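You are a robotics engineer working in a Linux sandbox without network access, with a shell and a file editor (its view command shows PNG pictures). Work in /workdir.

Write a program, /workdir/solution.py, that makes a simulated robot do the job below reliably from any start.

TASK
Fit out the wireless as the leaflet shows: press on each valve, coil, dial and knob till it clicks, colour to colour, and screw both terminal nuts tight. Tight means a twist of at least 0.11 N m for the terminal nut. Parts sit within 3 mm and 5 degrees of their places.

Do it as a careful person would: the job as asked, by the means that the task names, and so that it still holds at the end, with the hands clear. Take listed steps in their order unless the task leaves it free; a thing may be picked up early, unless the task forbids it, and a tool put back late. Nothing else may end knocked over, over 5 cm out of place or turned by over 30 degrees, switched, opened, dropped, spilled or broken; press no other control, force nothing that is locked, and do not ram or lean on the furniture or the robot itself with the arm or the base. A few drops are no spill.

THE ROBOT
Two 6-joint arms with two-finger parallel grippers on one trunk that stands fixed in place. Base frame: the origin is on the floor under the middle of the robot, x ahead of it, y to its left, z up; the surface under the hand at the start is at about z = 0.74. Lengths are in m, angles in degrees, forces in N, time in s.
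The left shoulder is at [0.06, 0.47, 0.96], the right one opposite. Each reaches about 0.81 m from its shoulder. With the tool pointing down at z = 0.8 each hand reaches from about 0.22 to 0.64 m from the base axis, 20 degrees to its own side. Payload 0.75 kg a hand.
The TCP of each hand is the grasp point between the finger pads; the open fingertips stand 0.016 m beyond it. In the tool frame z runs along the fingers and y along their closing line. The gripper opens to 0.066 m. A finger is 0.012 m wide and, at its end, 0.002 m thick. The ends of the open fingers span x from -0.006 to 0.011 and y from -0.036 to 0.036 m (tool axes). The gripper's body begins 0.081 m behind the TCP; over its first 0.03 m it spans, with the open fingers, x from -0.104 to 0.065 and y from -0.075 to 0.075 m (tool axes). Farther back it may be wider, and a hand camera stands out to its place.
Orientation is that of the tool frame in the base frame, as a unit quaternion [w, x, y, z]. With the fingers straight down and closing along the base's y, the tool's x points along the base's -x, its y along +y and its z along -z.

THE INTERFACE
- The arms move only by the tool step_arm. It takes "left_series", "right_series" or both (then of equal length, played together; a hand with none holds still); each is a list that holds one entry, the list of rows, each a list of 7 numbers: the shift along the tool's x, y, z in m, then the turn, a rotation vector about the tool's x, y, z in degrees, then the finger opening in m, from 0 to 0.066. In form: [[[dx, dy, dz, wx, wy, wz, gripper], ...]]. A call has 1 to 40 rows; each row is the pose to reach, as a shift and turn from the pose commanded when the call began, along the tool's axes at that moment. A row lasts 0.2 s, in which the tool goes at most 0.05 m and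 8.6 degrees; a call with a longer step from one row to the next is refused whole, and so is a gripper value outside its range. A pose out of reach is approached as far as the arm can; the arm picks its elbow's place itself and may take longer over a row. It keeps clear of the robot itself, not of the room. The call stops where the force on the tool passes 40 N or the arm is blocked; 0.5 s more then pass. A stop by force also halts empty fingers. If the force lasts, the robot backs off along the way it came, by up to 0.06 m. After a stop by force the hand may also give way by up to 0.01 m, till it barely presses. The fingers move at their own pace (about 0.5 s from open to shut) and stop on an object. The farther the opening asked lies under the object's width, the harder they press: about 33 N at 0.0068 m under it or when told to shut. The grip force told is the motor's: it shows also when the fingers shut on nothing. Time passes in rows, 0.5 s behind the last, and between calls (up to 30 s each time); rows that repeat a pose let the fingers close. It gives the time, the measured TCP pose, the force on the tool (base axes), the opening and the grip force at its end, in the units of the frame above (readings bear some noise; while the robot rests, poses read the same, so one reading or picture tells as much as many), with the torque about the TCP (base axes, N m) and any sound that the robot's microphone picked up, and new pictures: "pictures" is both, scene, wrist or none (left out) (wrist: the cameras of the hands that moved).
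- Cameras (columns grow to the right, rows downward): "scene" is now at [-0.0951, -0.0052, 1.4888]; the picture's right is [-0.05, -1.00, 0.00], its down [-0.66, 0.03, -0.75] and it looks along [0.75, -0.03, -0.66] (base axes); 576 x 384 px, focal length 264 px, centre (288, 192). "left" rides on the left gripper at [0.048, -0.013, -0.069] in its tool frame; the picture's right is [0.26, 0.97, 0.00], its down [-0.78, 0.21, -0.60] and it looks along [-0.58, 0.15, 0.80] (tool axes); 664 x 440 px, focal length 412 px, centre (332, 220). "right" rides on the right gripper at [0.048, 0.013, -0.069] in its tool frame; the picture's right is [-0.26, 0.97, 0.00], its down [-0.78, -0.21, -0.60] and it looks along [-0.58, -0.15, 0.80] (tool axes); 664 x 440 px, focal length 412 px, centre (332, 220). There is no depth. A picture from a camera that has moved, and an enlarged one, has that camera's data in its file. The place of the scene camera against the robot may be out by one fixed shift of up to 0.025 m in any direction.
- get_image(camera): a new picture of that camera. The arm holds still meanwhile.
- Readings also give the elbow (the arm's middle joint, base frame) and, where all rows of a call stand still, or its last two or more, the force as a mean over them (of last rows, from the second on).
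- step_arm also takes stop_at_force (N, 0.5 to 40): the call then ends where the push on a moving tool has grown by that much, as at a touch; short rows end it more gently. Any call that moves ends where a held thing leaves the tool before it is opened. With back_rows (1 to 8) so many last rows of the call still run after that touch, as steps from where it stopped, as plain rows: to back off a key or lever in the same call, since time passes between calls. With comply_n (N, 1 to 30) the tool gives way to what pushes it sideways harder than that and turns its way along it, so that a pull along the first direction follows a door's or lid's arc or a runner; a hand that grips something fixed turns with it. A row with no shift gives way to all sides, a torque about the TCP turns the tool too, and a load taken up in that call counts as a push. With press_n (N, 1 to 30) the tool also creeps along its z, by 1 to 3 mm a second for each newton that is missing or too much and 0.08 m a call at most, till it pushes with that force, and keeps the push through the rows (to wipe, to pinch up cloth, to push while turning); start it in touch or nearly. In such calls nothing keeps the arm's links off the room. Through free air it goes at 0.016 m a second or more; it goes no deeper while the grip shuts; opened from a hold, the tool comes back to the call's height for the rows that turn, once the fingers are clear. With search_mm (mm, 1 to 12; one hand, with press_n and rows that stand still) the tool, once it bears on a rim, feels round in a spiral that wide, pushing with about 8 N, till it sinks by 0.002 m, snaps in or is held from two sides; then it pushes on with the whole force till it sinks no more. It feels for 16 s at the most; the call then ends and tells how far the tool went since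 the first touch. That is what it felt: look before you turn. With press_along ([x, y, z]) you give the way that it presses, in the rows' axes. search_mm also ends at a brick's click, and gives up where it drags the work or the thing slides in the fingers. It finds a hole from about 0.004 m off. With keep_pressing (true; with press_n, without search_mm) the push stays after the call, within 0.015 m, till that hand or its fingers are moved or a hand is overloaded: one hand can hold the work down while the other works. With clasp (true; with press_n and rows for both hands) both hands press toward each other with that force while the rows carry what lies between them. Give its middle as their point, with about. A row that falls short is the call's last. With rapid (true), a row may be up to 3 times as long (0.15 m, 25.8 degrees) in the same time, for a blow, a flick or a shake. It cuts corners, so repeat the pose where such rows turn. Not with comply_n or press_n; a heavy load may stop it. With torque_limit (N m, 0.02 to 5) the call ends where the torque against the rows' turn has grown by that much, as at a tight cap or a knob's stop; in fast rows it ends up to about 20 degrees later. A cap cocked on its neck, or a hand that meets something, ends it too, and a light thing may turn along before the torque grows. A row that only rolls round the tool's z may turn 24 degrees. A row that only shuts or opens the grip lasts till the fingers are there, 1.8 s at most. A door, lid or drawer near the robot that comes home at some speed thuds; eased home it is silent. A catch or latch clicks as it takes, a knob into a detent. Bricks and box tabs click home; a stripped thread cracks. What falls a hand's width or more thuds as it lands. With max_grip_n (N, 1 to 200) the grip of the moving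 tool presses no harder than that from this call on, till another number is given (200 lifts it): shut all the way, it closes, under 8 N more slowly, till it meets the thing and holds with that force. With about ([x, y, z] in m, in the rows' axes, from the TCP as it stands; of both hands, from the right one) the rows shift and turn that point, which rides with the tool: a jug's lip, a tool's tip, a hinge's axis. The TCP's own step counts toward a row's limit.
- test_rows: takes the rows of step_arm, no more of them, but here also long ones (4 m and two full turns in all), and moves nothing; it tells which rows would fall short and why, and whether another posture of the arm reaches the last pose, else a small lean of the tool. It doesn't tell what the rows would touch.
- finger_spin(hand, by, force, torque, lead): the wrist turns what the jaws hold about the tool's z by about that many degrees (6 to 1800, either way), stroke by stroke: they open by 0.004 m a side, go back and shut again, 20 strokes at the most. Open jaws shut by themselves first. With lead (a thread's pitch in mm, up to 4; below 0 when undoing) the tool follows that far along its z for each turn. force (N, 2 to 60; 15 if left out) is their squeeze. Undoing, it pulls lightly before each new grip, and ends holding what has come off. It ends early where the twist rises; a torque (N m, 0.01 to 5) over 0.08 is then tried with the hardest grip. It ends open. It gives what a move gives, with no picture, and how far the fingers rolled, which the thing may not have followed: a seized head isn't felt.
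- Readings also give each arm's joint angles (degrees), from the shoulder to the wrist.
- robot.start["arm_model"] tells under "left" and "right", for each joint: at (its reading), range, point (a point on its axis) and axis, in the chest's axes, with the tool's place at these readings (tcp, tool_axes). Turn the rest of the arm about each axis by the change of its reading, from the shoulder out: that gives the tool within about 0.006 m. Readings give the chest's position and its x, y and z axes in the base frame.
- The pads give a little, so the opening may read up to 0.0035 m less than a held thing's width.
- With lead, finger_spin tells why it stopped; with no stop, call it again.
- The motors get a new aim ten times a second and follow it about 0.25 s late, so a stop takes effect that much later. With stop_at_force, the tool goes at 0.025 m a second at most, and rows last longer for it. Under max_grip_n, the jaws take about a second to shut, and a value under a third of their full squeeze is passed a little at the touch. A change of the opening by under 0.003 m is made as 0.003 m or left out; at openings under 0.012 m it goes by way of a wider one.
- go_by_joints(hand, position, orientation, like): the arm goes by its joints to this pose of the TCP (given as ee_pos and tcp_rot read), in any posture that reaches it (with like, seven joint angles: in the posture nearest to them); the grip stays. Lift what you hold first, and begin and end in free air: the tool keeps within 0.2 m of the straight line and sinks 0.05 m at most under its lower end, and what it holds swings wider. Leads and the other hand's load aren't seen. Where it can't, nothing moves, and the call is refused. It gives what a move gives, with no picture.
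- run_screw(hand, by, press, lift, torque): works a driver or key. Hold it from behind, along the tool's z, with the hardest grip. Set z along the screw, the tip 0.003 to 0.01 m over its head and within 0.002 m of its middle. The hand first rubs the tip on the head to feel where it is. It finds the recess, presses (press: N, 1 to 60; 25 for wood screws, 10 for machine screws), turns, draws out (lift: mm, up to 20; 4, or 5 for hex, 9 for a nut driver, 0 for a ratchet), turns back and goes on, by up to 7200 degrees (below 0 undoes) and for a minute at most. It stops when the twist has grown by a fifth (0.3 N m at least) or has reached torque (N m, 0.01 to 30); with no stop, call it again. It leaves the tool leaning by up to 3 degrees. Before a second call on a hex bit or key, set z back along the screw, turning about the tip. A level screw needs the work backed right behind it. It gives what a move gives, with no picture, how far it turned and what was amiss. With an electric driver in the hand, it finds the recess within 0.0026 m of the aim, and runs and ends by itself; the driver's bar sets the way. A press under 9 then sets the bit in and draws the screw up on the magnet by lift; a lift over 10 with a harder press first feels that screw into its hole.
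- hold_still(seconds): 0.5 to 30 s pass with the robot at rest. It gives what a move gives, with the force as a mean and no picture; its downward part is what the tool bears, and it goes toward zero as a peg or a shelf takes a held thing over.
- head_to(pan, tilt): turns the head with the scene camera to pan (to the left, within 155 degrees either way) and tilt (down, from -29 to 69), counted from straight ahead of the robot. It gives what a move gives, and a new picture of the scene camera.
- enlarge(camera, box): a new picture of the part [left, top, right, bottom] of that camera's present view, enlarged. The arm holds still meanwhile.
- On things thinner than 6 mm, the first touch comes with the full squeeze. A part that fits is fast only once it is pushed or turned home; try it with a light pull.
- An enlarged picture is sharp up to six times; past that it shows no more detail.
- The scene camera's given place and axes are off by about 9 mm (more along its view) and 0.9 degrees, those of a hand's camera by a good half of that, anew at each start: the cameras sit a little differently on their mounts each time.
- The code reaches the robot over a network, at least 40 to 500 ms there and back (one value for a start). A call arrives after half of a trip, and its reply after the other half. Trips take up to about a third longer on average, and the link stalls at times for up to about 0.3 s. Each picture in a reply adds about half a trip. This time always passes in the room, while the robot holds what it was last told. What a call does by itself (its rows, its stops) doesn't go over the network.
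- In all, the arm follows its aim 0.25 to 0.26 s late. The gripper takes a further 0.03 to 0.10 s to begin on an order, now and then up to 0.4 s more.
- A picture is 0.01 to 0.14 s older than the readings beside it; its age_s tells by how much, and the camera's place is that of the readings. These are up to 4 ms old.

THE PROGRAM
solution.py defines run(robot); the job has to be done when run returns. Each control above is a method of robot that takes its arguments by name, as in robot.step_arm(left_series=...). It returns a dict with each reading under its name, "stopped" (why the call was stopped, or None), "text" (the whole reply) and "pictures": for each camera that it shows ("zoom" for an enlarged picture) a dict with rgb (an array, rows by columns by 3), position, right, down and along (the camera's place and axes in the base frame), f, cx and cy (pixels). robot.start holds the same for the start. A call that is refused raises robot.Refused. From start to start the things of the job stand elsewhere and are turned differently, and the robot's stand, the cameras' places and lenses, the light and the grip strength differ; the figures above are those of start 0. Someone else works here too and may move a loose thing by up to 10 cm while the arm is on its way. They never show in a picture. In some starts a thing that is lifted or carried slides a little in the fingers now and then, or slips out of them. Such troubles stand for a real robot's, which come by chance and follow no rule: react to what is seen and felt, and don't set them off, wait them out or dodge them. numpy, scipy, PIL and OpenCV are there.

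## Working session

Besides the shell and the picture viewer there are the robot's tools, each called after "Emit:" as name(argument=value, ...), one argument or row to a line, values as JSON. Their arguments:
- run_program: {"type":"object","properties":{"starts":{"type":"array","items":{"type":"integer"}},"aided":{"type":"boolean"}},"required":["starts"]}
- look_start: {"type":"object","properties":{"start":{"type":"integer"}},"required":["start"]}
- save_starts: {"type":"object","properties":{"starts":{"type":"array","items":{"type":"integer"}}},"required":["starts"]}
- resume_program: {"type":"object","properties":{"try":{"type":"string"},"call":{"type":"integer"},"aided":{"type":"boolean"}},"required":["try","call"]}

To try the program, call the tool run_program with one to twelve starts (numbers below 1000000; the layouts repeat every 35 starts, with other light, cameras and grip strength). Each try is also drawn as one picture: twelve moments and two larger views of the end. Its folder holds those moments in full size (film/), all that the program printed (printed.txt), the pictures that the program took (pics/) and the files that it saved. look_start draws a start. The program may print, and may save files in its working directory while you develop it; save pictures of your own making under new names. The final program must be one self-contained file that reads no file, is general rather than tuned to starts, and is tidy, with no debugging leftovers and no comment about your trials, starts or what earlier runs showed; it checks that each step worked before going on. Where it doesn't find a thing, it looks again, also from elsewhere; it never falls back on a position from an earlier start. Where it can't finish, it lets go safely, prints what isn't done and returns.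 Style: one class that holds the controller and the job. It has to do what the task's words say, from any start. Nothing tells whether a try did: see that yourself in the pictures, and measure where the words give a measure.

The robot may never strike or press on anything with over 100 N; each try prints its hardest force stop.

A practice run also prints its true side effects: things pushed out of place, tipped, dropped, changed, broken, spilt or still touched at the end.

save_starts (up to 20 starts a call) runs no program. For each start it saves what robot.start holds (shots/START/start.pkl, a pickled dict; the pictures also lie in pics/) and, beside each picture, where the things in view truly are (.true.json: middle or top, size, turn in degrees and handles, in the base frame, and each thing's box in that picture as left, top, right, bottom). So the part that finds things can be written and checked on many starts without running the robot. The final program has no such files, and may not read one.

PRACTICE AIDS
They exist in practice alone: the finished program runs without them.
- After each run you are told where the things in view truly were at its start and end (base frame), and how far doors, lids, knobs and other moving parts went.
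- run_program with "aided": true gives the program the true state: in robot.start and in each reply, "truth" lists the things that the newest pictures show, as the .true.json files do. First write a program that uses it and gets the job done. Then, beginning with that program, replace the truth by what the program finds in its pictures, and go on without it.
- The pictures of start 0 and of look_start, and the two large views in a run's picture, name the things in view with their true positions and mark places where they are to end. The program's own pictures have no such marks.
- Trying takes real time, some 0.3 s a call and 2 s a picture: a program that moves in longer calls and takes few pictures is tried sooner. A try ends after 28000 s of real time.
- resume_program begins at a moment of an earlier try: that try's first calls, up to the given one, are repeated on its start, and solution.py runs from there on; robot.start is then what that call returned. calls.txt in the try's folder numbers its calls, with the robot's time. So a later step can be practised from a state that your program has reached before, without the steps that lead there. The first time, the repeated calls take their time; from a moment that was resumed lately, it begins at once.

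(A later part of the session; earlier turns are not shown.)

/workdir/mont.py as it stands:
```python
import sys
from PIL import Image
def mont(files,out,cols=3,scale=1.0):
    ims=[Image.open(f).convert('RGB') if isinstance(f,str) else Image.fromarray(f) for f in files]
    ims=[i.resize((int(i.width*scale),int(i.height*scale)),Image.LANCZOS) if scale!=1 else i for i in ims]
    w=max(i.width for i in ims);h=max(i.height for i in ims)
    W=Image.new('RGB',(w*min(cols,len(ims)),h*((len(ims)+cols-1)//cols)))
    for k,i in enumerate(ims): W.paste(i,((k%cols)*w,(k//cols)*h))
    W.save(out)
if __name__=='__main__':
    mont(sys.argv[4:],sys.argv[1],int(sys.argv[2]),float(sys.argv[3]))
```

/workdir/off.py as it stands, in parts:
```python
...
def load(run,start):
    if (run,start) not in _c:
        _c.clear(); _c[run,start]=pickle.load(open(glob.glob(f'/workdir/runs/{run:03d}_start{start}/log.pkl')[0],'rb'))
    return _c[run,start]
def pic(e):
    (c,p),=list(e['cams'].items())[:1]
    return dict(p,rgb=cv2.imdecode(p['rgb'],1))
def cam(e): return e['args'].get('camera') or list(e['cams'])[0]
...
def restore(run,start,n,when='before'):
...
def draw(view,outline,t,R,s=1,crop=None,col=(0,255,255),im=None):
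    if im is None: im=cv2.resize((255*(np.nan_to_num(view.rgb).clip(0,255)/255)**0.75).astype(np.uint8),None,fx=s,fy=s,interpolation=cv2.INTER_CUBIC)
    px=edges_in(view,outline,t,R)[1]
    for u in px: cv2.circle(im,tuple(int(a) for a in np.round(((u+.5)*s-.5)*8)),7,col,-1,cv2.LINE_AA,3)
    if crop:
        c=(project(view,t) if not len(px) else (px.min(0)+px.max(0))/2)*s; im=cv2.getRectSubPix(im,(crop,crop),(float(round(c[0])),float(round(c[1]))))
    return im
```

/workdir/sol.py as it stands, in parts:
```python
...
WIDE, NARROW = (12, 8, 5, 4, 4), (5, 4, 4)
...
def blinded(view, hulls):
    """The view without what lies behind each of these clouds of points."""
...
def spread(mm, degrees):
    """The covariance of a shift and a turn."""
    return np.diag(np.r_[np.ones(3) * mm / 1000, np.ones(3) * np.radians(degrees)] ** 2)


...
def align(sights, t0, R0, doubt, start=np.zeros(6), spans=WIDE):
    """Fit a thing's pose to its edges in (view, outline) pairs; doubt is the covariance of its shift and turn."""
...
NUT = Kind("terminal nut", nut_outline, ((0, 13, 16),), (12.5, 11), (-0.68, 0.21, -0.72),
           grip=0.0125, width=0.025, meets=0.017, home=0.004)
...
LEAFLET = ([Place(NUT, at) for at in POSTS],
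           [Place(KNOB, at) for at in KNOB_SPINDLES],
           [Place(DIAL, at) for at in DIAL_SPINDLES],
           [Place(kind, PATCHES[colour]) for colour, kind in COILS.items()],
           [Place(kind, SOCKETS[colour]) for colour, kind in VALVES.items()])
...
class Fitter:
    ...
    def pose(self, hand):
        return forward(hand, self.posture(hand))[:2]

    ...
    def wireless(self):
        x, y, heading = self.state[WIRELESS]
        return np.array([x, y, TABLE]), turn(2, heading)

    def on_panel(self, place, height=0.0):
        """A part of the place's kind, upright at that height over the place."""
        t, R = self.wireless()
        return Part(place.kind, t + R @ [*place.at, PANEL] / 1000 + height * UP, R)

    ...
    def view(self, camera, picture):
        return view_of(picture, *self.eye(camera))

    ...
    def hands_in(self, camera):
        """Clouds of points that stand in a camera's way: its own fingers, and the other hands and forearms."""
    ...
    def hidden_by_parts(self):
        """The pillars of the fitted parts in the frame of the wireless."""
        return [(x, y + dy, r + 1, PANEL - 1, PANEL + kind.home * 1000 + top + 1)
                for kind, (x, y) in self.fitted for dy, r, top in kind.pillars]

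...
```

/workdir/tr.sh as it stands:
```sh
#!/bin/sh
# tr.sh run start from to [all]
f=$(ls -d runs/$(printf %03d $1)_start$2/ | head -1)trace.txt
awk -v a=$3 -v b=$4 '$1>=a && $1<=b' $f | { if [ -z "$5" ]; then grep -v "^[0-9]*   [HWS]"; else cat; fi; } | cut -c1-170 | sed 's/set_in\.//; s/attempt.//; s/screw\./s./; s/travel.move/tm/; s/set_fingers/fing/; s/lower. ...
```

Emit:
run_program(
  starts=[136,137,138,139,140,141,142,143,144,125,129,134],
  aided=true,
)

```text
start 136: the program ran to its end; ended at 1519 s after 778 calls; force stops 0; side effects: none; picture: runs/049_start136/film.png
truly, at the start (base frame, m): valve wireless middle [0.576, -0.04, 0.776], turned -96.0 degrees; red valve middle [0.58, -0.378, 0.784], turned -57.0 degrees; yellow valve middle [0.681, -0.273, 0.784], turned -114.0 degrees; green valve middle [0.588, -0.311, 0.784], turned -96.0 degrees; blue valve middle [0.695, -0.41, 0.784], turned -111.0 degrees; orange coil middle [0.702, 0.217, 0.777], turned -111.0 degrees; purple coil middle [0.719, 0.311, 0.77], turned -92.0 degrees; large brown dial middle [0.599, 0.246, 0.752], turned -104.0 degrees; large brown dial middle [0.495, 0.368, 0.752], turned -54.0 degrees; small cream knob middle [0.434, -0.298, 0.749], turned -91.0 degrees; small cream knob middle [0.359, -0.307, 0.749], turned -53.0 degrees; small cream knob middle [0.483, -0.427, 0.749], turned -128.0 degrees; small cream knob middle [0.499, 0.202, 0.749], turned -76.0 degrees; terminal nut middle [0.353, 0.236, 0.748], turned -64.0 degrees; terminal nut middle [0.582, 0.386, 0.748], turned -110.0 degrees
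truly, at the end (base frame, m): valve wireless middle [0.575, -0.041, 0.776], turned -96.0 degrees; red valve middle [0.64, -0.013, 0.84], turned -32.0 degrees; yellow valve middle [0.634, -0.07, 0.84], turned -77.0 degrees; green valve middle [0.628, -0.128, 0.84], turned -79.0 degrees; blue valve middle [0.622, -0.186, 0.84], turned -79.0 degrees; orange coil middle [0.653, 0.1, 0.833], turned -96.0 degrees; purple coil middle [0.647, 0.048, 0.826], turned -97.0 degrees; large brown dial middle [0.532, 0.009, 0.809], turned -124.0 degrees; large brown dial middle [0.541, 0.092, 0.809], turned -86.0 degrees; small cream knob middle [0.576, -0.122, 0.806], turned -81.0 degrees; small cream knob middle [0.57, -0.18, 0.806], turned -49.0 degrees; small cream knob middle [0.583, -0.065, 0.806], turned -86.0 degrees; small cream knob middle [0.589, -0.007, 0.806], turned -76.0 degrees; terminal nut middle [0.509, -0.094, 0.808], turned -44.0 degrees; terminal nut middle [0.501, -0.168, 0.808], turned 178.0 degrees
128 MISHAP RuntimeError the fingers do not get round the terminal nut
Mishap: the fingers do not get round the terminal nut.
427 MISHAP RuntimeError the dial is not where it was
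Mishap: the dial is not where it was.
The wireless is fitted out.
778 END fitted 14 tight 2 t 1518.8

start 137: the program ran to its end; ended at 1343 s after 698 calls; force stops 0; side effects: none; picture: runs/049_start137/film.png
truly, at the start (base frame, m): valve wireless middle [0.556, -0.031, 0.776], turned -78.0 degrees; red valve middle [0.541, -0.412, 0.784], turned -98.0 degrees; yellow valve middle [0.626, -0.277, 0.784], turned -104.0 degrees; green valve middle [0.549, -0.298, 0.784], turned -113.0 degrees; blue valve middle [0.727, -0.392, 0.784], turned -101.0 degrees; orange coil middle [0.666, 0.199, 0.777], turned -79.0 degrees; purple coil middle [0.678, 0.305, 0.77], turned -82.0 degrees; large brown dial middle [0.547, 0.231, 0.752], turned -102.0 degrees; large brown dial middle [0.566, 0.35, 0.752], turned -107.0 degrees; small cream knob middle [0.383, -0.155, 0.749], turned -99.0 degrees; small cream knob middle [0.476, -0.265, 0.749], turned -71.0 degrees; small cream knob middle [0.376, -0.368, 0.749], turned -52.0 degrees; small cream knob middle [0.477, 0.245, 0.749], turned -60.0 degrees; terminal nut middle [0.451, 0.295, 0.748], turned -86.0 degrees; terminal nut middle [0.455, 0.38, 0.748], turned -115.0 degrees
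truly, at the end (base frame, m): valve wireless middle [0.555, -0.032, 0.776], turned -78.0 degrees; red valve middle [0.609, 0.016, 0.84], turned -67.0 degrees; yellow valve middle [0.621, -0.041, 0.84], turned -57.0 degrees; green valve middle [0.633, -0.098, 0.84], turned -93.0 degrees; blue valve middle [0.645, -0.155, 0.84], turned -60.0 degrees; orange coil middle [0.585, 0.126, 0.833], turned -78.0 degrees; purple coil middle [0.596, 0.075, 0.826], turned -78.0 degrees; large brown dial middle [0.499, 0.002, 0.809], turned -120.0 degrees; large brown dial middle [0.482, 0.083, 0.809], turned -135.0 degrees; small cream knob middle [0.57, -0.052, 0.806], turned -122.0 degrees; small cream knob middle [0.582, -0.109, 0.806], turned -75.0 degrees; small cream knob middle [0.595, -0.165, 0.806], turned -40.0 degrees; small cream knob middle [0.558, 0.005, 0.806], turned -61.0 degrees; terminal nut middle [0.509, -0.103, 0.808], turned -26.0 degrees; terminal nut middle [0.525, -0.176, 0.808], turned 97.0 degrees
157 MISHAP RuntimeError the terminal nut is no longer where it was
Mishap: the terminal nut is no longer where it was.
The wireless is fitted out.
698 END fitted 14 tight 2 t 1342.7

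start 138: the program ran to its end; ended at 540 s after 323 calls; force stops 0; side effects: none; picture: runs/049_start138/film.png
truly, at the start (base frame, m): valve wireless middle [0.592, -0.041, 0.776], turned -73.0 degrees; red valve middle [0.586, -0.417, 0.784], turned -128.0 degrees; yellow valve middle [0.628, -0.312, 0.784], turned -83.0 degrees; green valve middle [0.542, -0.283, 0.784], turned -96.0 degrees; blue valve middle [0.718, -0.299, 0.784], turned -89.0 degrees; orange coil middle [0.672, 0.226, 0.777], turned -73.0 degrees; purple coil middle [0.673, 0.33, 0.77], turned -112.0 degrees; large brown dial middle [0.533, 0.238, 0.752], turned -101.0 degrees; large brown dial middle [0.454, 0.332, 0.752], turned -64.0 degrees; small cream knob middle [0.447, -0.29, 0.749], turned -110.0 degrees; small cream knob middle [0.567, -0.339, 0.749], turned -88.0 degrees; small cream knob middle [0.436, -0.384, 0.749], turned -99.0 degrees; small cream knob middle [0.398, 0.161, 0.749], turned -82.0 degrees; terminal nut middle [0.352, 0.219, 0.748], turned -78.0 degrees; terminal nut middle [0.338, 0.304, 0.748], turned -56.0 degrees
truly, at the end (base frame, m): valve wireless middle [0.592, -0.041, 0.776], turned -73.0 degrees; red valve middle [0.586, -0.417, 0.784], turned -128.0 degrees; yellow valve middle [0.628, -0.312, 0.784], turned -83.0 degrees; green valve middle [0.549, -0.289, 0.784], turned -94.0 degrees; blue valve middle [0.718, -0.299, 0.784], turned -89.0 degrees; orange coil middle [0.672, 0.226, 0.777], turned -73.0 degrees; purple coil middle [0.673, 0.33, 0.77], turned -112.0 degrees; large brown dial middle [0.533, 0.238, 0.752], turned -101.0 degrees; large brown dial middle [0.454, 0.332, 0.752], turned -64.0 degrees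; small cream knob middle [0.447, -0.29, 0.749], turned -110.0 degrees; small cream knob middle [0.567, -0.339, 0.749], turned -88.0 degrees; small cream knob middle [0.436, -0.384, 0.749], turned -99.0 degrees; small cream knob middle [0.398, 0.161, 0.749], turned -82.0 degrees; terminal nut middle [0.552, -0.116, 0.808], turned -114.0 degrees; terminal nut middle [0.524, -0.271, 0.753], turned -66.0 degrees
176 STOP ['travel', 'move', 'send'] stopped in row 10 (right hand): the held thing left the tool; the commanded pose is now the measured one
176 heard thud
176 MISHAP RuntimeError the terminal nut has slipped out
Mishap: the terminal nut has slipped out.
195 STAND UP terminal nut [ 525.8 -267.6  737.9]
195 MISHAP RuntimeError the fallen terminal nut cannot be got at
Mishap: the fallen terminal nut cannot be got at.
211 STAND UP terminal nut [ 526.  -267.2  737.9]
211 MISHAP RuntimeError the fallen terminal nut cannot be got at
Mishap: the fallen terminal nut cannot be got at.
227 STAND UP terminal nut [ 525.8 -267.6  737.9]
227 MISHAP RuntimeError the fallen terminal nut cannot be got at
Mishap: the fallen terminal nut cannot be got at.
243 STAND UP terminal nut [ 525.9 -267.4  738.2]
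243 MISHAP RuntimeError the fallen terminal nut cannot be got at
Mishap: the fallen terminal nut cannot be got at.
259 STAND UP terminal nut [ 525.8 -267.2  737.9]
259 MISHAP RuntimeError the fallen terminal nut cannot be got at
Mishap: the fallen terminal nut cannot be got at.
275 STAND UP terminal nut [ 525.9 -267.3  737.7]
275 MISHAP RuntimeError the fallen terminal nut cannot be got at
Mishap: the fallen terminal nut cannot be got at.
291 STAND UP terminal nut [ 527.  -268.8  737.8]
291 MISHAP RuntimeError the fallen terminal nut cannot be got at
Mishap: the fallen terminal nut cannot be got at.
307 STAND UP terminal nut [ 525.5 -267.8  737.9]
307 MISHAP RuntimeError the fallen terminal nut cannot be got at
Mishap: the fallen terminal nut cannot be got at.
323 STAND UP terminal nut [ 526.8 -268.4  737.6]
323 MISHAP RuntimeError the fallen terminal nut cannot be got at
Mishap: the fallen terminal nut cannot be got at.
Not done: terminal nut not fitted; knob not fitted; knob not fitted; knob not fitted; knob not fitted; dial not fitted; dial not fitted; purple coil not fitted; orange coil not fitted; red valve not fitted; yellow valve not fitted; green valve not fitted; blue valve not fitted.
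323 END fitted 1 tight 1 t 539.9

start 139: the program ran to its end; ended at 1145 s after 669 calls; force stops 0; side effects: none; picture: runs/049_start139/film.png
truly, at the start (base frame, m): valve wireless middle [0.564, -0.031, 0.776], turned -96.0 degrees; red valve middle [0.555, -0.364, 0.784], turned -70.0 degrees; yellow valve middle [0.728, -0.248, 0.784], turned -98.0 degrees; green valve middle [0.637, -0.292, 0.784], turned -113.0 degrees; blue valve middle [0.687, -0.396, 0.784], turned -87.0 degrees; orange coil middle [0.661, 0.211, 0.777], turned -91.0 degrees; purple coil middle [0.634, 0.298, 0.77], turned -92.0 degrees; large brown dial middle [0.579, 0.24, 0.752], turned -91.0 degrees; large brown dial middle [0.543, 0.333, 0.752], turned -73.0 degrees; small cream knob middle [0.528, -0.285, 0.749], turned -92.0 degrees; small cream knob middle [0.431, -0.276, 0.749], turned -126.0 degrees; small cream knob middle [0.498, -0.357, 0.749], turned -100.0 degrees; small cream knob middle [0.404, 0.168, 0.749], turned -103.0 degrees; terminal nut middle [0.346, 0.263, 0.748], turned -69.0 degrees; terminal nut middle [0.456, 0.365, 0.748], turned -78.0 degrees
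truly, at the end (base frame, m): valve wireless middle [0.563, -0.032, 0.776], turned -96.0 degrees; red valve middle [0.629, -0.003, 0.84], turned -43.0 degrees; yellow valve middle [0.623, -0.061, 0.84], turned -71.0 degrees; green valve middle [0.617, -0.119, 0.84], turned -99.0 degrees; blue valve middle [0.611, -0.176, 0.84], turned -57.0 degrees; orange coil middle [0.64, 0.109, 0.833], turned -95.0 degrees; purple coil middle [0.635, 0.057, 0.826], turned -96.0 degrees; large brown dial middle [0.52, 0.018, 0.809], turned -112.0 degrees; large brown dial middle [0.529, 0.101, 0.809], turned -95.0 degrees; small cream knob middle [0.559, -0.171, 0.806], turned -43.0 degrees; small cream knob middle [0.571, -0.056, 0.806], turned -114.0 degrees; small cream knob middle [0.565, -0.113, 0.806], turned -80.0 degrees; small cream knob middle [0.577, 0.002, 0.806], turned -95.0 degrees; terminal nut middle [0.49, -0.16, 0.808], turned -107.0 degrees; terminal nut middle [0.497, -0.085, 0.808], turned -115.0 degrees
The wireless is fitted out.
669 END fitted 14 tight 2 t 1144.5

start 140: the program ran to its end; ended at 1119 s after 757 calls; force stops 0; side effects: none; picture: runs/049_start140/film.png
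truly, at the start (base frame, m): valve wireless middle [0.607, -0.024, 0.776], turned -101.0 degrees; red valve middle [0.58, -0.381, 0.784], turned -117.0 degrees; yellow valve middle [0.651, -0.31, 0.784], turned -99.0 degrees; green valve middle [0.545, -0.313, 0.784], turned -96.0 degrees; blue valve middle [0.641, -0.389, 0.784], turned -86.0 degrees; orange coil middle [0.734, 0.227, 0.777], turned -100.0 degrees; purple coil middle [0.65, 0.253, 0.77], turned -106.0 degrees; large brown dial middle [0.545, 0.237, 0.752], turned -60.0 degrees; large brown dial middle [0.568, 0.374, 0.752], turned -85.0 degrees; small cream knob middle [0.362, -0.176, 0.749], turned -101.0 degrees; small cream knob middle [0.412, -0.246, 0.749], turned -96.0 degrees; small cream knob middle [0.481, -0.311, 0.749], turned -79.0 degrees; small cream knob middle [0.386, 0.116, 0.749], turned -111.0 degrees; terminal nut middle [0.414, 0.213, 0.748], turned -51.0 degrees; terminal nut middle [0.344, 0.253, 0.748], turned -58.0 degrees
truly, at the end (base frame, m): valve wireless middle [0.603, -0.026, 0.776], turned -100.0 degrees; red valve middle [0.67, -0.003, 0.84], turned -100.0 degrees; yellow valve middle [0.66, -0.06, 0.84], turned -50.0 degrees; green valve middle [0.649, -0.117, 0.84], turned -82.0 degrees; blue valve middle [0.639, -0.174, 0.84], turned -67.0 degrees; orange coil middle [0.691, 0.108, 0.833], turned -99.0 degrees; purple coil middle [0.681, 0.057, 0.826], turned -102.0 degrees; large brown dial middle [0.579, 0.108, 0.809], turned -68.0 degrees; large brown dial middle [0.564, 0.027, 0.809], turned -116.0 degrees; small cream knob middle [0.598, -0.108, 0.806], turned -102.0 degrees; small cream knob middle [0.588, -0.165, 0.806], turned -98.0 degrees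; small cream knob middle [0.609, -0.05, 0.806], turned -55.0 degrees; small cream knob middle [0.619, 0.007, 0.806], turned -104.0 degrees; terminal nut middle [0.533, -0.074, 0.808], turned -98.0 degrees; terminal nut middle [0.52, -0.148, 0.808], turned -92.0 degrees
78 NUT DOWN False 0.814
162 STOP ['travel', 'move', 'send'] stopped in row 1 (left hand): the held thing left the tool; the commanded pose is now the measured one
162 MISHAP RuntimeError the terminal nut has slipped out
Mishap: the terminal nut has slipped out.
The wireless is fitted out.
757 END fitted 14 tight 2 t 1119.2

start 141: the program ran to its end; ended at 1284 s after 734 calls; force stops 0; side effects: none; picture: runs/049_start141/film.png
truly, at the start (base frame, m): valve wireless middle [0.598, -0.036, 0.776], turned -106.0 degrees; red valve middle [0.597, -0.34, 0.784], turned -91.0 degrees; yellow valve middle [0.707, -0.282, 0.784], turned -97.0 degrees; green valve middle [0.561, -0.282, 0.784], turned -82.0 degrees; blue valve middle [0.673, -0.376, 0.784], turned -70.0 degrees; orange coil middle [0.677, 0.222, 0.777], turned -114.0 degrees; purple coil middle [0.628, 0.284, 0.77], turned -109.0 degrees; large brown dial middle [0.554, 0.212, 0.752], turned -93.0 degrees; large brown dial middle [0.499, 0.342, 0.752], turned -93.0 degrees; small cream knob middle [0.369, -0.211, 0.749], turned -99.0 degrees; small cream knob middle [0.414, -0.273, 0.749], turned -82.0 degrees; small cream knob middle [0.429, -0.328, 0.749], turned -79.0 degrees; small cream knob middle [0.338, 0.189, 0.749], turned -98.0 degrees; terminal nut middle [0.379, 0.144, 0.748], turned -103.0 degrees; terminal nut middle [0.375, 0.245, 0.748], turned -78.0 degrees
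truly, at the end (base frame, m): valve wireless middle [0.597, -0.036, 0.776], turned -105.0 degrees; red valve middle [0.666, -0.019, 0.84], turned -99.0 degrees; yellow valve middle [0.651, -0.075, 0.84], turned -50.0 degrees; green valve middle [0.635, -0.131, 0.84], turned -72.0 degrees; blue valve middle [0.62, -0.186, 0.84], turned -52.0 degrees; orange coil middle [0.696, 0.09, 0.833], turned -107.0 degrees; purple coil middle [0.682, 0.04, 0.826], turned -107.0 degrees; large brown dial middle [0.563, 0.02, 0.809], turned -107.0 degrees; large brown dial middle [0.585, 0.1, 0.809], turned -110.0 degrees; small cream knob middle [0.6, -0.061, 0.806], turned -103.0 degrees; small cream knob middle [0.57, -0.173, 0.806], turned -91.0 degrees; small cream knob middle [0.585, -0.117, 0.806], turned -72.0 degrees; small cream knob middle [0.616, -0.005, 0.806], turned -70.0 degrees; terminal nut middle [0.503, -0.15, 0.808], turned -148.0 degrees; terminal nut middle [0.523, -0.078, 0.808], turned -79.0 degrees
The wireless is fitted out.
734 END fitted 14 tight 2 t 1283.9

start 142: the program ran to its end; ended at 929 s after 655 calls; force stops 0; side effects: none; picture: runs/049_start142/film.png
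truly, at the start (base frame, m): valve wireless middle [0.513, -0.036, 0.776], turned -104.0 degrees; red valve middle [0.544, -0.372, 0.784], turned -76.0 degrees; yellow valve middle [0.632, -0.304, 0.784], turned -58.0 degrees; green valve middle [0.539, -0.286, 0.784], turned -93.0 degrees; blue valve middle [0.629, -0.383, 0.784], turned -95.0 degrees; orange coil middle [0.641, 0.216, 0.777], turned -119.0 degrees; purple coil middle [0.666, 0.337, 0.77], turned -127.0 degrees; large brown dial middle [0.563, 0.219, 0.752], turned -89.0 degrees; large brown dial middle [0.577, 0.302, 0.752], turned -63.0 degrees; small cream knob middle [0.417, -0.287, 0.749], turned -81.0 degrees; small cream knob middle [0.414, -0.339, 0.749], turned -68.0 degrees; small cream knob middle [0.428, -0.403, 0.749], turned -127.0 degrees; small cream knob middle [0.498, 0.236, 0.749], turned -128.0 degrees; terminal nut middle [0.385, 0.262, 0.748], turned -115.0 degrees; terminal nut middle [0.468, 0.363, 0.748], turned -122.0 degrees
truly, at the end (base frame, m): valve wireless middle [0.513, -0.037, 0.776], turned -104.0 degrees; red valve middle [0.582, -0.017, 0.84], turned -45.0 degrees; yellow valve middle [0.568, -0.074, 0.84], turned 16.0 degrees; green valve middle [0.554, -0.13, 0.84], turned -78.0 degrees; blue valve middle [0.54, -0.186, 0.84], turned -63.0 degrees; orange coil middle [0.608, 0.092, 0.833], turned -104.0 degrees; purple coil middle [0.596, 0.042, 0.826], turned -103.0 degrees; large brown dial middle [0.477, 0.019, 0.809], turned -111.0 degrees; large brown dial middle [0.497, 0.099, 0.809], turned -85.0 degrees; small cream knob middle [0.49, -0.174, 0.806], turned -83.0 degrees; small cream knob middle [0.503, -0.118, 0.806], turned -90.0 degrees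; small cream knob middle [0.517, -0.061, 0.806], turned -107.0 degrees; small cream knob middle [0.531, -0.005, 0.806], turned -147.0 degrees; terminal nut middle [0.44, -0.081, 0.808], turned -136.0 degrees; terminal nut middle [0.423, -0.153, 0.808], turned 168.0 degrees
119 MISHAP RuntimeError the terminal nut is no longer where it was
Mishap: the terminal nut is no longer where it was.
The wireless is fitted out.
655 END fitted 14 tight 2 t 929.0

start 143: the program ran to its end; ended at 1175 s after 729 calls; force stops 0; side effects: none; picture: runs/049_start143/film.png
truly, at the start (base frame, m): valve wireless middle [0.582, -0.006, 0.776], turned -87.0 degrees; red valve middle [0.589, -0.352, 0.784], turned -89.0 degrees; yellow valve middle [0.652, -0.296, 0.784], turned -105.0 degrees; green valve middle [0.553, -0.288, 0.784], turned -66.0 degrees; blue valve middle [0.572, -0.414, 0.784], turned -91.0 degrees; orange coil middle [0.657, 0.227, 0.777], turned -64.0 degrees; purple coil middle [0.623, 0.326, 0.77], turned -113.0 degrees; large brown dial middle [0.56, 0.243, 0.752], turned -108.0 degrees; large brown dial middle [0.51, 0.371, 0.752], turned -120.0 degrees; small cream knob middle [0.364, -0.176, 0.749], turned -108.0 degrees; small cream knob middle [0.494, -0.292, 0.749], turned -112.0 degrees; small cream knob middle [0.418, -0.398, 0.749], turned -72.0 degrees; small cream knob middle [0.327, 0.106, 0.749], turned -87.0 degrees; terminal nut middle [0.399, 0.217, 0.748], turned -87.0 degrees; terminal nut middle [0.36, 0.265, 0.748], turned -101.0 degrees
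truly, at the end (base frame, m): valve wireless middle [0.581, -0.006, 0.776], turned -87.0 degrees; red valve middle [0.641, 0.032, 0.84], turned -108.0 degrees; yellow valve middle [0.644, -0.026, 0.84], turned -142.0 degrees; green valve middle [0.647, -0.084, 0.84], turned -44.0 degrees; blue valve middle [0.65, -0.142, 0.84], turned -59.0 degrees; orange coil middle [0.636, 0.145, 0.833], turned -86.0 degrees; purple coil middle [0.638, 0.093, 0.826], turned -87.0 degrees; large brown dial middle [0.531, 0.036, 0.809], turned -124.0 degrees; large brown dial middle [0.527, 0.119, 0.809], turned -144.0 degrees; small cream knob middle [0.592, -0.029, 0.806], turned -132.0 degrees; small cream knob middle [0.595, -0.087, 0.806], turned -117.0 degrees; small cream knob middle [0.598, -0.145, 0.806], turned -49.0 degrees; small cream knob middle [0.589, 0.029, 0.806], turned -54.0 degrees; terminal nut middle [0.524, -0.069, 0.808], turned 131.0 degrees; terminal nut middle [0.528, -0.144, 0.808], turned -157.0 degrees
The wireless is fitted out.
729 END fitted 14 tight 2 t 1175.3

start 144: the program ran to its end; ended at 2095 s after 1518 calls; force stops 0; side effects: none; picture: runs/049_start144/film.png
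truly, at the start (base frame, m): valve wireless middle [0.552, -0.029, 0.776], turned -80.0 degrees; red valve middle [0.538, -0.356, 0.784], turned -93.0 degrees; yellow valve middle [0.723, -0.299, 0.784], turned -80.0 degrees; green valve middle [0.567, -0.294, 0.784], turned -75.0 degrees; blue valve middle [0.633, -0.421, 0.784], turned -64.0 degrees; orange coil middle [0.651, 0.224, 0.777], turned -124.0 degrees; purple coil middle [0.719, 0.325, 0.77], turned -58.0 degrees; large brown dial middle [0.538, 0.226, 0.752], turned -86.0 degrees; large brown dial middle [0.581, 0.357, 0.752], turned -90.0 degrees; small cream knob middle [0.37, -0.252, 0.749], turned -76.0 degrees; small cream knob middle [0.421, -0.272, 0.749], turned -59.0 degrees; small cream knob middle [0.392, -0.413, 0.749], turned -124.0 degrees; small cream knob middle [0.383, 0.148, 0.749], turned -103.0 degrees; terminal nut middle [0.474, 0.295, 0.748], turned -90.0 degrees; terminal nut middle [0.337, 0.232, 0.748], turned -95.0 degrees
truly, at the end (base frame, m): valve wireless middle [0.55, -0.03, 0.776], turned -81.0 degrees; red valve middle [0.606, 0.014, 0.84], turned -65.0 degrees; yellow valve middle [0.615, -0.043, 0.84], turned -47.0 degrees; green valve middle [0.624, -0.101, 0.84], turned -52.0 degrees; blue valve middle [0.633, -0.158, 0.84], turned -22.0 degrees; orange coil middle [0.587, 0.125, 0.833], turned -82.0 degrees; purple coil middle [0.596, 0.074, 0.826], turned -82.0 degrees; large brown dial middle [0.482, 0.088, 0.809], turned -103.0 degrees; large brown dial middle [0.496, 0.006, 0.809], turned -123.0 degrees; small cream knob middle [0.564, -0.052, 0.806], turned -91.0 degrees; small cream knob middle [0.573, -0.109, 0.806], turned -60.0 degrees; small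 cream knob middle [0.582, -0.166, 0.806], turned -104.0 degrees; small cream knob middle [0.554, 0.006, 0.806], turned -92.0 degrees; terminal nut middle [0.5, -0.099, 0.808], turned -127.0 degrees; terminal nut middle [0.512, -0.173, 0.808], turned -58.0 degrees
8
355 NUT DOWN False 0.808
366 NUT DOWN False 0.808
381 NUT DOWN False 0.808
392 NUT DOWN False 0.808
392 MISHAP RuntimeError the terminal nut does not get tight
Mishap: the terminal nut does not get tight.
409 NUT DOWN False 0.808
422 NUT DOWN False 0.808
431 NUT DOWN False 0.808
438 NUT DOWN False 0.808
445 NUT DOWN False 0.808
458 NUT DOWN False 0.808
465 NUT DOWN False 0.808
472 NUT DOWN False 0.808
485 NUT DOWN False 0.808
496 NUT DOWN False 0.808
503 NUT DOWN False 0.808
510 NUT DOWN False 0.808
519 NUT DOWN False 0.808
526 NUT DOWN False 0.808
533 NUT DOWN False 0.808
540 NUT DOWN False 0.808
547 NUT DOWN False 0.808
560 NUT DOWN False 0.808
560 MISHAP RuntimeError the terminal nut does not get tight
Mishap: the terminal nut does not get tight.
577 NUT DOWN False 0.808
590 NUT DOWN False 0.808
597 NUT DOWN False 0.808
608 NUT DOWN False 0.808
615 NUT DOWN False 0.808
622 NUT DOWN False 0.808
629 NUT DOWN False 0.808
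636 NUT DOWN False 0.808
643 NUT DOWN False 0.808
656 NUT DOWN False 0.808
663 NUT DOWN False 0.808
672 NUT DOWN False 0.808
679 NUT DOWN False 0.808
686 NUT DOWN False 0.808
693 NUT DOWN False 0.808
700 NUT DOWN False 0.808
707 NUT DOWN False 0.808
714 NUT DOWN False 0.808
714 MISHAP RuntimeError the terminal nut does not get tight
Mishap: the terminal nut does not get tight.
737 NUT DOWN False 0.808
750 NUT DOWN False 0.808
763 NUT DOWN False 0.808
770 NUT DOWN False 0.808
783 NUT DOWN False 0.808
790 NUT DOWN False 0.808
801 NUT DOWN False 0.808
812 NUT DOWN False 0.808
819 NUT DOWN False 0.808
830 NUT DOWN False 0.808
843 NUT DOWN False 0.808
850 NUT DOWN False 0.808
857 NUT DOWN False 0.808
864 NUT DOWN False 0.808
871 NUT DOWN False 0.808
884 NUT DOWN False 0.808
895 NUT DOWN False 0.808
906 NUT DOWN False 0.808
906 MISHAP RuntimeError the terminal nut does not get tight
Mishap: the terminal nut does not get tight.
923 NUT DOWN False 0.808
930 NUT DOWN False 0.808
937 NUT DOWN False 0.808
944 NUT DOWN False 0.808
955 NUT DOWN False 0.808
966 NUT DOWN False 0.808
973 NUT DOWN False 0.808
980 NUT DOWN False 0.808
987 NUT DOWN False 0.808
994 NUT DOWN False 0.808
1001 NUT DOWN False 0.808
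1008 NUT DOWN False 0.808
1015 NUT DOWN False 0.808
1022 NUT DOWN False 0.808
1029 NUT DOWN False 0.808
1036 NUT DOWN False 0.808
1043 NUT DOWN False 0.808
1050 NUT DOWN False 0.808
1050 MISHAP RuntimeError the terminal nut does not get tight
Mishap: the terminal nut does not get tight.
The wireless is fitted out.
1518 END fitted 14 tight 2 t 2094.7

start 125: the program ran to its end; ended at 1251 s after 722 calls; force stops 0; side effects: none; picture: runs/049_start125/film.png
truly, at the start (base frame, m): valve wireless middle [0.575, -0.033, 0.776], turned -94.0 degrees; red valve middle [0.574, -0.361, 0.784], turned -81.0 degrees; yellow valve middle [0.654, -0.271, 0.784], turned -93.0 degrees; green valve middle [0.573, -0.285, 0.784], turned -108.0 degrees; blue valve middle [0.701, -0.397, 0.784], turned -109.0 degrees; orange coil middle [0.635, 0.243, 0.777], turned -70.0 degrees; purple coil middle [0.74, 0.277, 0.77], turned -104.0 degrees; large brown dial middle [0.525, 0.211, 0.752], turned -99.0 degrees; large brown dial middle [0.586, 0.329, 0.752], turned -68.0 degrees; small cream knob middle [0.424, -0.3, 0.749], turned -94.0 degrees; small cream knob middle [0.5, -0.315, 0.749], turned -66.0 degrees; small cream knob middle [0.424, -0.392, 0.749], turned -76.0 degrees; small cream knob middle [0.38, 0.128, 0.749], turned -58.0 degrees; terminal nut middle [0.4, 0.251, 0.748], turned -118.0 degrees; terminal nut middle [0.47, 0.332, 0.748], turned -118.0 degrees
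truly, at the end (base frame, m): valve wireless middle [0.575, -0.034, 0.776], turned -94.0 degrees; red valve middle [0.639, -0.004, 0.84], turned -52.0 degrees; yellow valve middle [0.635, -0.062, 0.84], turned -45.0 degrees; green valve middle [0.631, -0.12, 0.84], turned -96.0 degrees; blue valve middle [0.626, -0.177, 0.84], turned -79.0 degrees; orange coil middle [0.647, 0.109, 0.833], turned -95.0 degrees; purple coil middle [0.644, 0.057, 0.826], turned -95.0 degrees; large brown dial middle [0.536, 0.097, 0.809], turned -107.0 degrees; large brown dial middle [0.53, 0.014, 0.809], turned -97.0 degrees; small cream knob middle [0.583, -0.058, 0.806], turned -71.0 degrees; small cream knob middle [0.579, -0.116, 0.806], turned -39.0 degrees; small cream knob middle [0.574, -0.174, 0.806], turned -58.0 degrees; small cream knob middle [0.587, 0.0, 0.806], turned -44.0 degrees; terminal nut middle [0.505, -0.164, 0.808], turned -161.0 degrees; terminal nut middle [0.51, -0.09, 0.808], turned -151.0 degrees
485 MISHAP RuntimeError the orange coil is no longer where it was
Mishap: the orange coil is no longer where it was.
The wireless is fitted out.
722 END fitted 14 tight 2 t 1250.8

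start 129: the program ran to its end; ended at 1074 s after 739 calls; force stops 0; side effects: none; picture: runs/049_start129/film.png
truly, at the start (base frame, m): valve wireless middle [0.593, -0.018, 0.776], turned -102.0 degrees; red valve middle [0.543, -0.379, 0.784], turned -68.0 degrees; yellow valve middle [0.641, -0.302, 0.784], turned -76.0 degrees; green valve middle [0.542, -0.303, 0.784], turned -100.0 degrees; blue valve middle [0.746, -0.347, 0.784], turned -103.0 degrees; orange coil middle [0.629, 0.24, 0.777], turned -103.0 degrees; purple coil middle [0.701, 0.331, 0.77], turned -103.0 degrees; large brown dial middle [0.526, 0.25, 0.752], turned -93.0 degrees; large brown dial middle [0.559, 0.353, 0.752], turned -70.0 degrees; small cream knob middle [0.386, -0.248, 0.749], turned -119.0 degrees; small cream knob middle [0.424, -0.309, 0.749], turned -84.0 degrees; small cream knob middle [0.435, -0.393, 0.749], turned -121.0 degrees; small cream knob middle [0.356, 0.161, 0.749], turned -105.0 degrees; terminal nut middle [0.415, 0.29, 0.748], turned -105.0 degrees; terminal nut middle [0.395, 0.355, 0.748], turned -75.0 degrees
truly, at the end (base frame, m): valve wireless middle [0.591, -0.018, 0.776], turned -103.0 degrees; red valve middle [0.659, 0.003, 0.84], turned -40.0 degrees; yellow valve middle [0.646, -0.054, 0.84], turned -107.0 degrees; green valve middle [0.633, -0.11, 0.84], turned -87.0 degrees; blue valve middle [0.621, -0.167, 0.84], turned -85.0 degrees; orange coil middle [0.684, 0.113, 0.833], turned -102.0 degrees; purple coil middle [0.672, 0.062, 0.826], turned -103.0 degrees; large brown dial middle [0.572, 0.118, 0.809], turned -102.0 degrees; large brown dial middle [0.554, 0.037, 0.809], turned -98.0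 degrees; small cream knob middle [0.57, -0.155, 0.806], turned -122.0 degrees; small cream knob middle [0.595, -0.042, 0.806], turned -79.0 degrees; small cream knob middle [0.583, -0.099, 0.806], turned -97.0 degrees; small cream knob middle [0.608, 0.014, 0.806], turned -93.0 degrees; terminal nut middle [0.519, -0.063, 0.808], turned -98.0 degrees; terminal nut middle [0.503, -0.136, 0.808], turned -144.0 degrees
The wireless is fitted out.
739 END fitted 14 tight 2 t 1073.9

start 134: the program ran to its end; ended at 1085 s after 646 calls; force stops 0; side effects: none; picture: runs/049_start134/film.png
truly, at the start (base frame, m): valve wireless middle [0.548, -0.01, 0.776], turned -100.0 degrees; red valve middle [0.588, -0.418, 0.784], turned -63.0 degrees; yellow valve middle [0.634, -0.296, 0.784], turned -97.0 degrees; green valve middle [0.571, -0.294, 0.784], turned -104.0 degrees; blue valve middle [0.764, -0.378, 0.784], turned -102.0 degrees; orange coil middle [0.687, 0.234, 0.777], turned -120.0 degrees; purple coil middle [0.705, 0.299, 0.77], turned -61.0 degrees; large brown dial middle [0.528, 0.252, 0.752], turned -92.0 degrees; large brown dial middle [0.54, 0.329, 0.752], turned -84.0 degrees; small cream knob middle [0.507, -0.251, 0.749], turned -62.0 degrees; small cream knob middle [0.485, -0.334, 0.749], turned -101.0 degrees; small cream knob middle [0.461, -0.394, 0.749], turned -72.0 degrees; small cream knob middle [0.362, 0.11, 0.749], turned -108.0 degrees; terminal nut middle [0.38, 0.206, 0.748], turned -100.0 degrees; terminal nut middle [0.469, 0.322, 0.748], turned -120.0 degrees
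truly, at the end (base frame, m): valve wireless middle [0.547, -0.01, 0.776], turned -100.0 degrees; red valve middle [0.615, 0.013, 0.84], turned -29.0 degrees; yellow valve middle [0.604, -0.044, 0.84], turned -56.0 degrees; green valve middle [0.594, -0.101, 0.84], turned -88.0 degrees; blue valve middle [0.584, -0.158, 0.84], turned -78.0 degrees; orange coil middle [0.635, 0.124, 0.833], turned -101.0 degrees; purple coil middle [0.625, 0.073, 0.826], turned -100.0 degrees; large brown dial middle [0.523, 0.124, 0.809], turned -105.0 degrees; large brown dial middle [0.508, 0.043, 0.809], turned -110.0 degrees; small cream knob middle [0.543, -0.092, 0.806], turned -50.0 degrees; small cream knob middle [0.533, -0.149, 0.806], turned -94.0 degrees; small cream knob middle [0.553, -0.035, 0.806], turned -40.0 degrees; small cream knob middle [0.563, 0.022, 0.806], turned -100.0 degrees; terminal nut middle [0.478, -0.059, 0.808], turned -113.0 degrees; terminal nut middle [0.465, -0.132, 0.808], turned -157.0 degrees
The wireless is fitted out.
646 END fitted 14 tight 2 t 1084.8
```

```bash
cd /workdir; cat > n2.py <<'EOF'
from off import *
import sys
run,st=int(sys.argv[1]),int(sys.argv[2]); L=load(run,st); ims=[]
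E=[e for e in L[:-1] if e['cams'] and 'nut_is_down' in e['by']]
for e in E[:3]+E[-3:]:
    f=restore(run,st,e['n']); f.state=L[e['n']]['before']['state']; h=cam(e); view=blinded(f.view(h,pic(e)),f.hands_in(h))
    place=min(LEAFLET[0],key=lambda p:np.linalg.norm(f.on_panel(p).t-f.pose(h)[0]))
    fits=[align([(view,NUT.outline)],*f.on_panel(place,z)[1:],spread([.3,.3,3],.3),spans=WIDE[1:]) for z in (.004,.007,.01)]
    print(e['n'],[('%.1f %.2f/%d'%((x.t-f.on_panel(place).t)[2]*1000,x.agree,x.count)) for x in fits])
    b=max(fits,key=lambda x:x.agree); v=f.view(h,pic(e))
    im=draw(v,partial(wireless_outline,pillars=f.hidden_by_parts()),*f.wireless(),col=(255,0,255))
    ims.append(draw(v,NUT.outline,b.t,b.R,im=im))
cv2.imwrite('v/n2.png',np.vstack([np.hstack(ims[0:2]),np.hstack(ims[-2:])])[...,::-1])
EOF
python3 n2.py 49 144; ./tr.sh 49 144 215 262 all | head -70
```

```text
165 ['4.5 0.66/80', '4.5 0.66/80', '7.5 0.22/80']
295 ['7.1 0.63/80', '7.1 0.63/80', '7.2 0.63/80']
308 ['7.4 0.63/80', '7.5 0.63/80', '7.5 0.63/80']
1043 ['7.6 0.65/80', '7.6 0.65/80', '7.6 0.66/80']
1050 ['7.5 0.62/80', '7.5 0.62/80', '7.6 0.62/80']
1069 ['6.9 0.65/80', '6.9 0.65/80', '6.9 0.65/80']
215 l finish.fetch.set_down.nudge 2 F [-5.2 7.4 3.1] Tz -0.06 w 0.0244 
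216 l finish.fetch.set_down.nudge 3 F [-7. 10.3 7.1] Tz -0.01 w 0.0244 
217 l finish.fetch.set_down.let_go.ease 3 F [5.9 -6.5 2.5] Tz -0.05 w 0.0244 
218 l finish.fetch.set_down.let_go.fing 3 F [1.5 -1.6 -1.1] Tz 0.06 w 0.0344 
219 l finish.fetch.set_down.park.tm 18 F [2.8 0.2 -6.2] Tz 0.02 w 0.0344 
219 PLAN 1 terminal nut right lean 12 cost 0 [381.3 -1.2 740. ] [521.3 -171.5 800. ]
220 r finish.fetch.take.inspect.tm 14 F [-5. -9.6 1.2] Tz 0.09 w 0.066 
222 r finish.fetch.take.reach_for.tm 5 F [-2.7 -1.4 3.9] Tz 0.05 w 0.041 
223 r finish.fetch.take.pick_up.move 3 F [-5.2 -7.8 3.2] Tz 0.05 w 0.041 
224 S3 terminal nut 0.75 [-0.6 -0.2 -0.3]
225 r finish.fetch.take.pick_up.nudge 7 F [2.2 2.6 4.1] Tz 0.02 w 0.041 
226 S3 terminal nut 0.76 [0.2 0.3 0.2]
227 r finish.fetch.take.pick_up.nudge 3 F [1.2 1.2 4.2] Tz 0.0 w 0.041 
228 r finish.fetch.take.pick_up.close_on.fing 3 F [-1.6 -3. 4.7] Tz -0.06 w 0.0244 
229 r finish.fetch.take.pick_up.move 4 F [-0.4 0.4 -8. ] Tz -0.04 w 0.0244 
230 H right 0.73/98 [-0.8 0.6 0.3] [-0.8 -0.9 0.1]
231 r finish.tm 12 F [1.2 -0.4 3.5] Tz 0.02 w 0.0244 off [1.2 0.3 43.9] tilt 0.2 
232 l finish.watch.tm 16 F [-9.6 9.5 0. ] Tz 0.06 w 0.066 
233 W right 0.68/113 [-0.2 0.4 0.8] [0.1 0.1 0.1]
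233 H right 0.75/98 [-0.2 -0.1 0.4] [-0.4 -0.5 0. ]
234 W left 0.74/99 [-0.9 -0.7 -1.2] [-0.1 -0.1 0.2]
234 H left 0.81/36 [-2.6 4.1 2. ] [-3.5 -0.3 -0.1]
234 LOOK [0.5 -0.2 42.6] tilt 0.6 true [0.6 0.4 42. ] tilt 1
235 r finish.move 4 F [2. 1.2 4.3] Tz 0.05 w 0.0244 off [0.4 0.6 32.3] tilt 0.3 
236 r finish.ln 4 F [1.1 1.6 4.5] Tz 0.07 w 0.0244 off [1.6 -2.8 25. ] tilt 0.3 
237 W right 0.69/110 [0.1 -0.2 0.1] [-0. 0. -0.1]
237 H right 0.74/98 [-0.4 -0. 0.1] [0.1 0.3 0. ]
238 W left 0.73/105 [0.5 -0.6 -0.6] [-0. -0.1 -0. ]
238 H left 0.79/35 [-1.7 2.7 1.5] [-2.8 -0.2 0. ]
238 LOOK [1.4 -2.8 25. ] tilt 0.4 true [1.6 -2.6 24. ] tilt 1
239 r finish.ln 4 F [0.4 -0.4 2.9] Tz 0.05 w 0.0244 off [0.4 -0.3 20.8] tilt 0.5 
240 r finish.ln 4 F [2. 0.7 4.2] Tz 0.04 w 0.0244 off [-0.1 -0.5 14.4] tilt 0.4 
241 r finish.ln 3 F [2.2 1.1 5.3] Tz -0.06 w 0.0244 off [-0.6 0.1 10.5] tilt 0.4 
242 W right 0.70/112 [-0.4 0.2 -0.3] [-0. -0.1 0.1]
242 H right 0.74/98 [-0.1 -0.1 -0.1] [-0.7 0.2 0. ]
243 W left 0.73/88 [0.4 -0.3 -0.2] [-0. 0. -0.1]
243 H left 0.65/34 [-5.1 8.7 5.1] [-4.6 -2.2 0.1]
243 LOOK [-0.4 -0.1 10.8] tilt 0.9 true [-0.4 0.4 10. ] tilt 0
243 SETIN terminal_nut sight True
244 r finish.let_go.ease 3 F [-9. -5.3 0.5] Tz -0.09 w 0.0244 off [-0.8 -0.1 10.7] tilt 1.1 
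245 r finish.let_go.fing 3 F [3.4 1.8 0.4] Tz 0.02 w 0.0342 off [-0. 0.2 11.1] tilt 0.9 
245 FITTED terminal nut
246 l finish.park_both.park.tm 15 F [6.1 -1.4 -1.7] Tz -0.03 w 0.066 
247 r finish.park_both.park.tm 14 F [6.7 2.8 0.4] Tz 0.01 w 0.0342 
248 r finish.s.tm 12 F [-14.9 -8.9 0.1] Tz -0.11 w 0.0442 
249 W right 0.77/212 [0.4 -0.1 0.6] [-0. 0.1 -0.1]
249 S3 terminal nut 0.70 [-0.1 0.2 0.4]
250 r finish.s.move 9 F [0. -0.2 3.4] Tz 0.06 w 0.0442 
251 r finish.s.wind_back.fing 3 F [-1.1 -0.8 3.1] Tz -0.01 w 0.0402 
252 r finish.s.wind_back.roll 6 F [-7.4 -5.7 1.2] Tz 0.04 w 0.0402 
253 r finish.s.grip_nut.nudge 4 F [-10.8 -7. 2.8] Tz 0.12 w 0.0402 
254 r finish.s.grip_nut.ease 3 F [-7.8 -4.6 0.3] Tz 0.01 w 0.0402 
255 r finish.s.grip_nut.nudge 3 F [-14.3 -10. 0.6] Tz 0.05 w 0.0402 
256 r finish.s.grip_nut.ease 3 F [-0.5 -0.4 -2.1] Tz -0.05 w 0.0402 
257 r finish.s.grip_nut.nudge 3 F [11.3 6.8 0.2] Tz 0.0 w 0.0402 
258 r finish.s.grip_nut.ease 3 F [13.4 9.8 -2. ] Tz -0.05 w 0.0402 
259 r finish.s.grip_nut.fing 3 F [14.7 8.9 -1.1] Tz 0.01 w 0.0246 
260 r finish.s.roll 12 F [-4.2 -2.1 -0.2] Tz 0.06 w 0.0246 
261 r finish.s.wind_back.fing 3 F [6.3 3.9 -2.3] Tz 0.02 w 0.0396 
262 r finish.s.wind_back.roll 12 F [0.6 0.1 -3. ] Tz 0.03 w 0.0396 
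```

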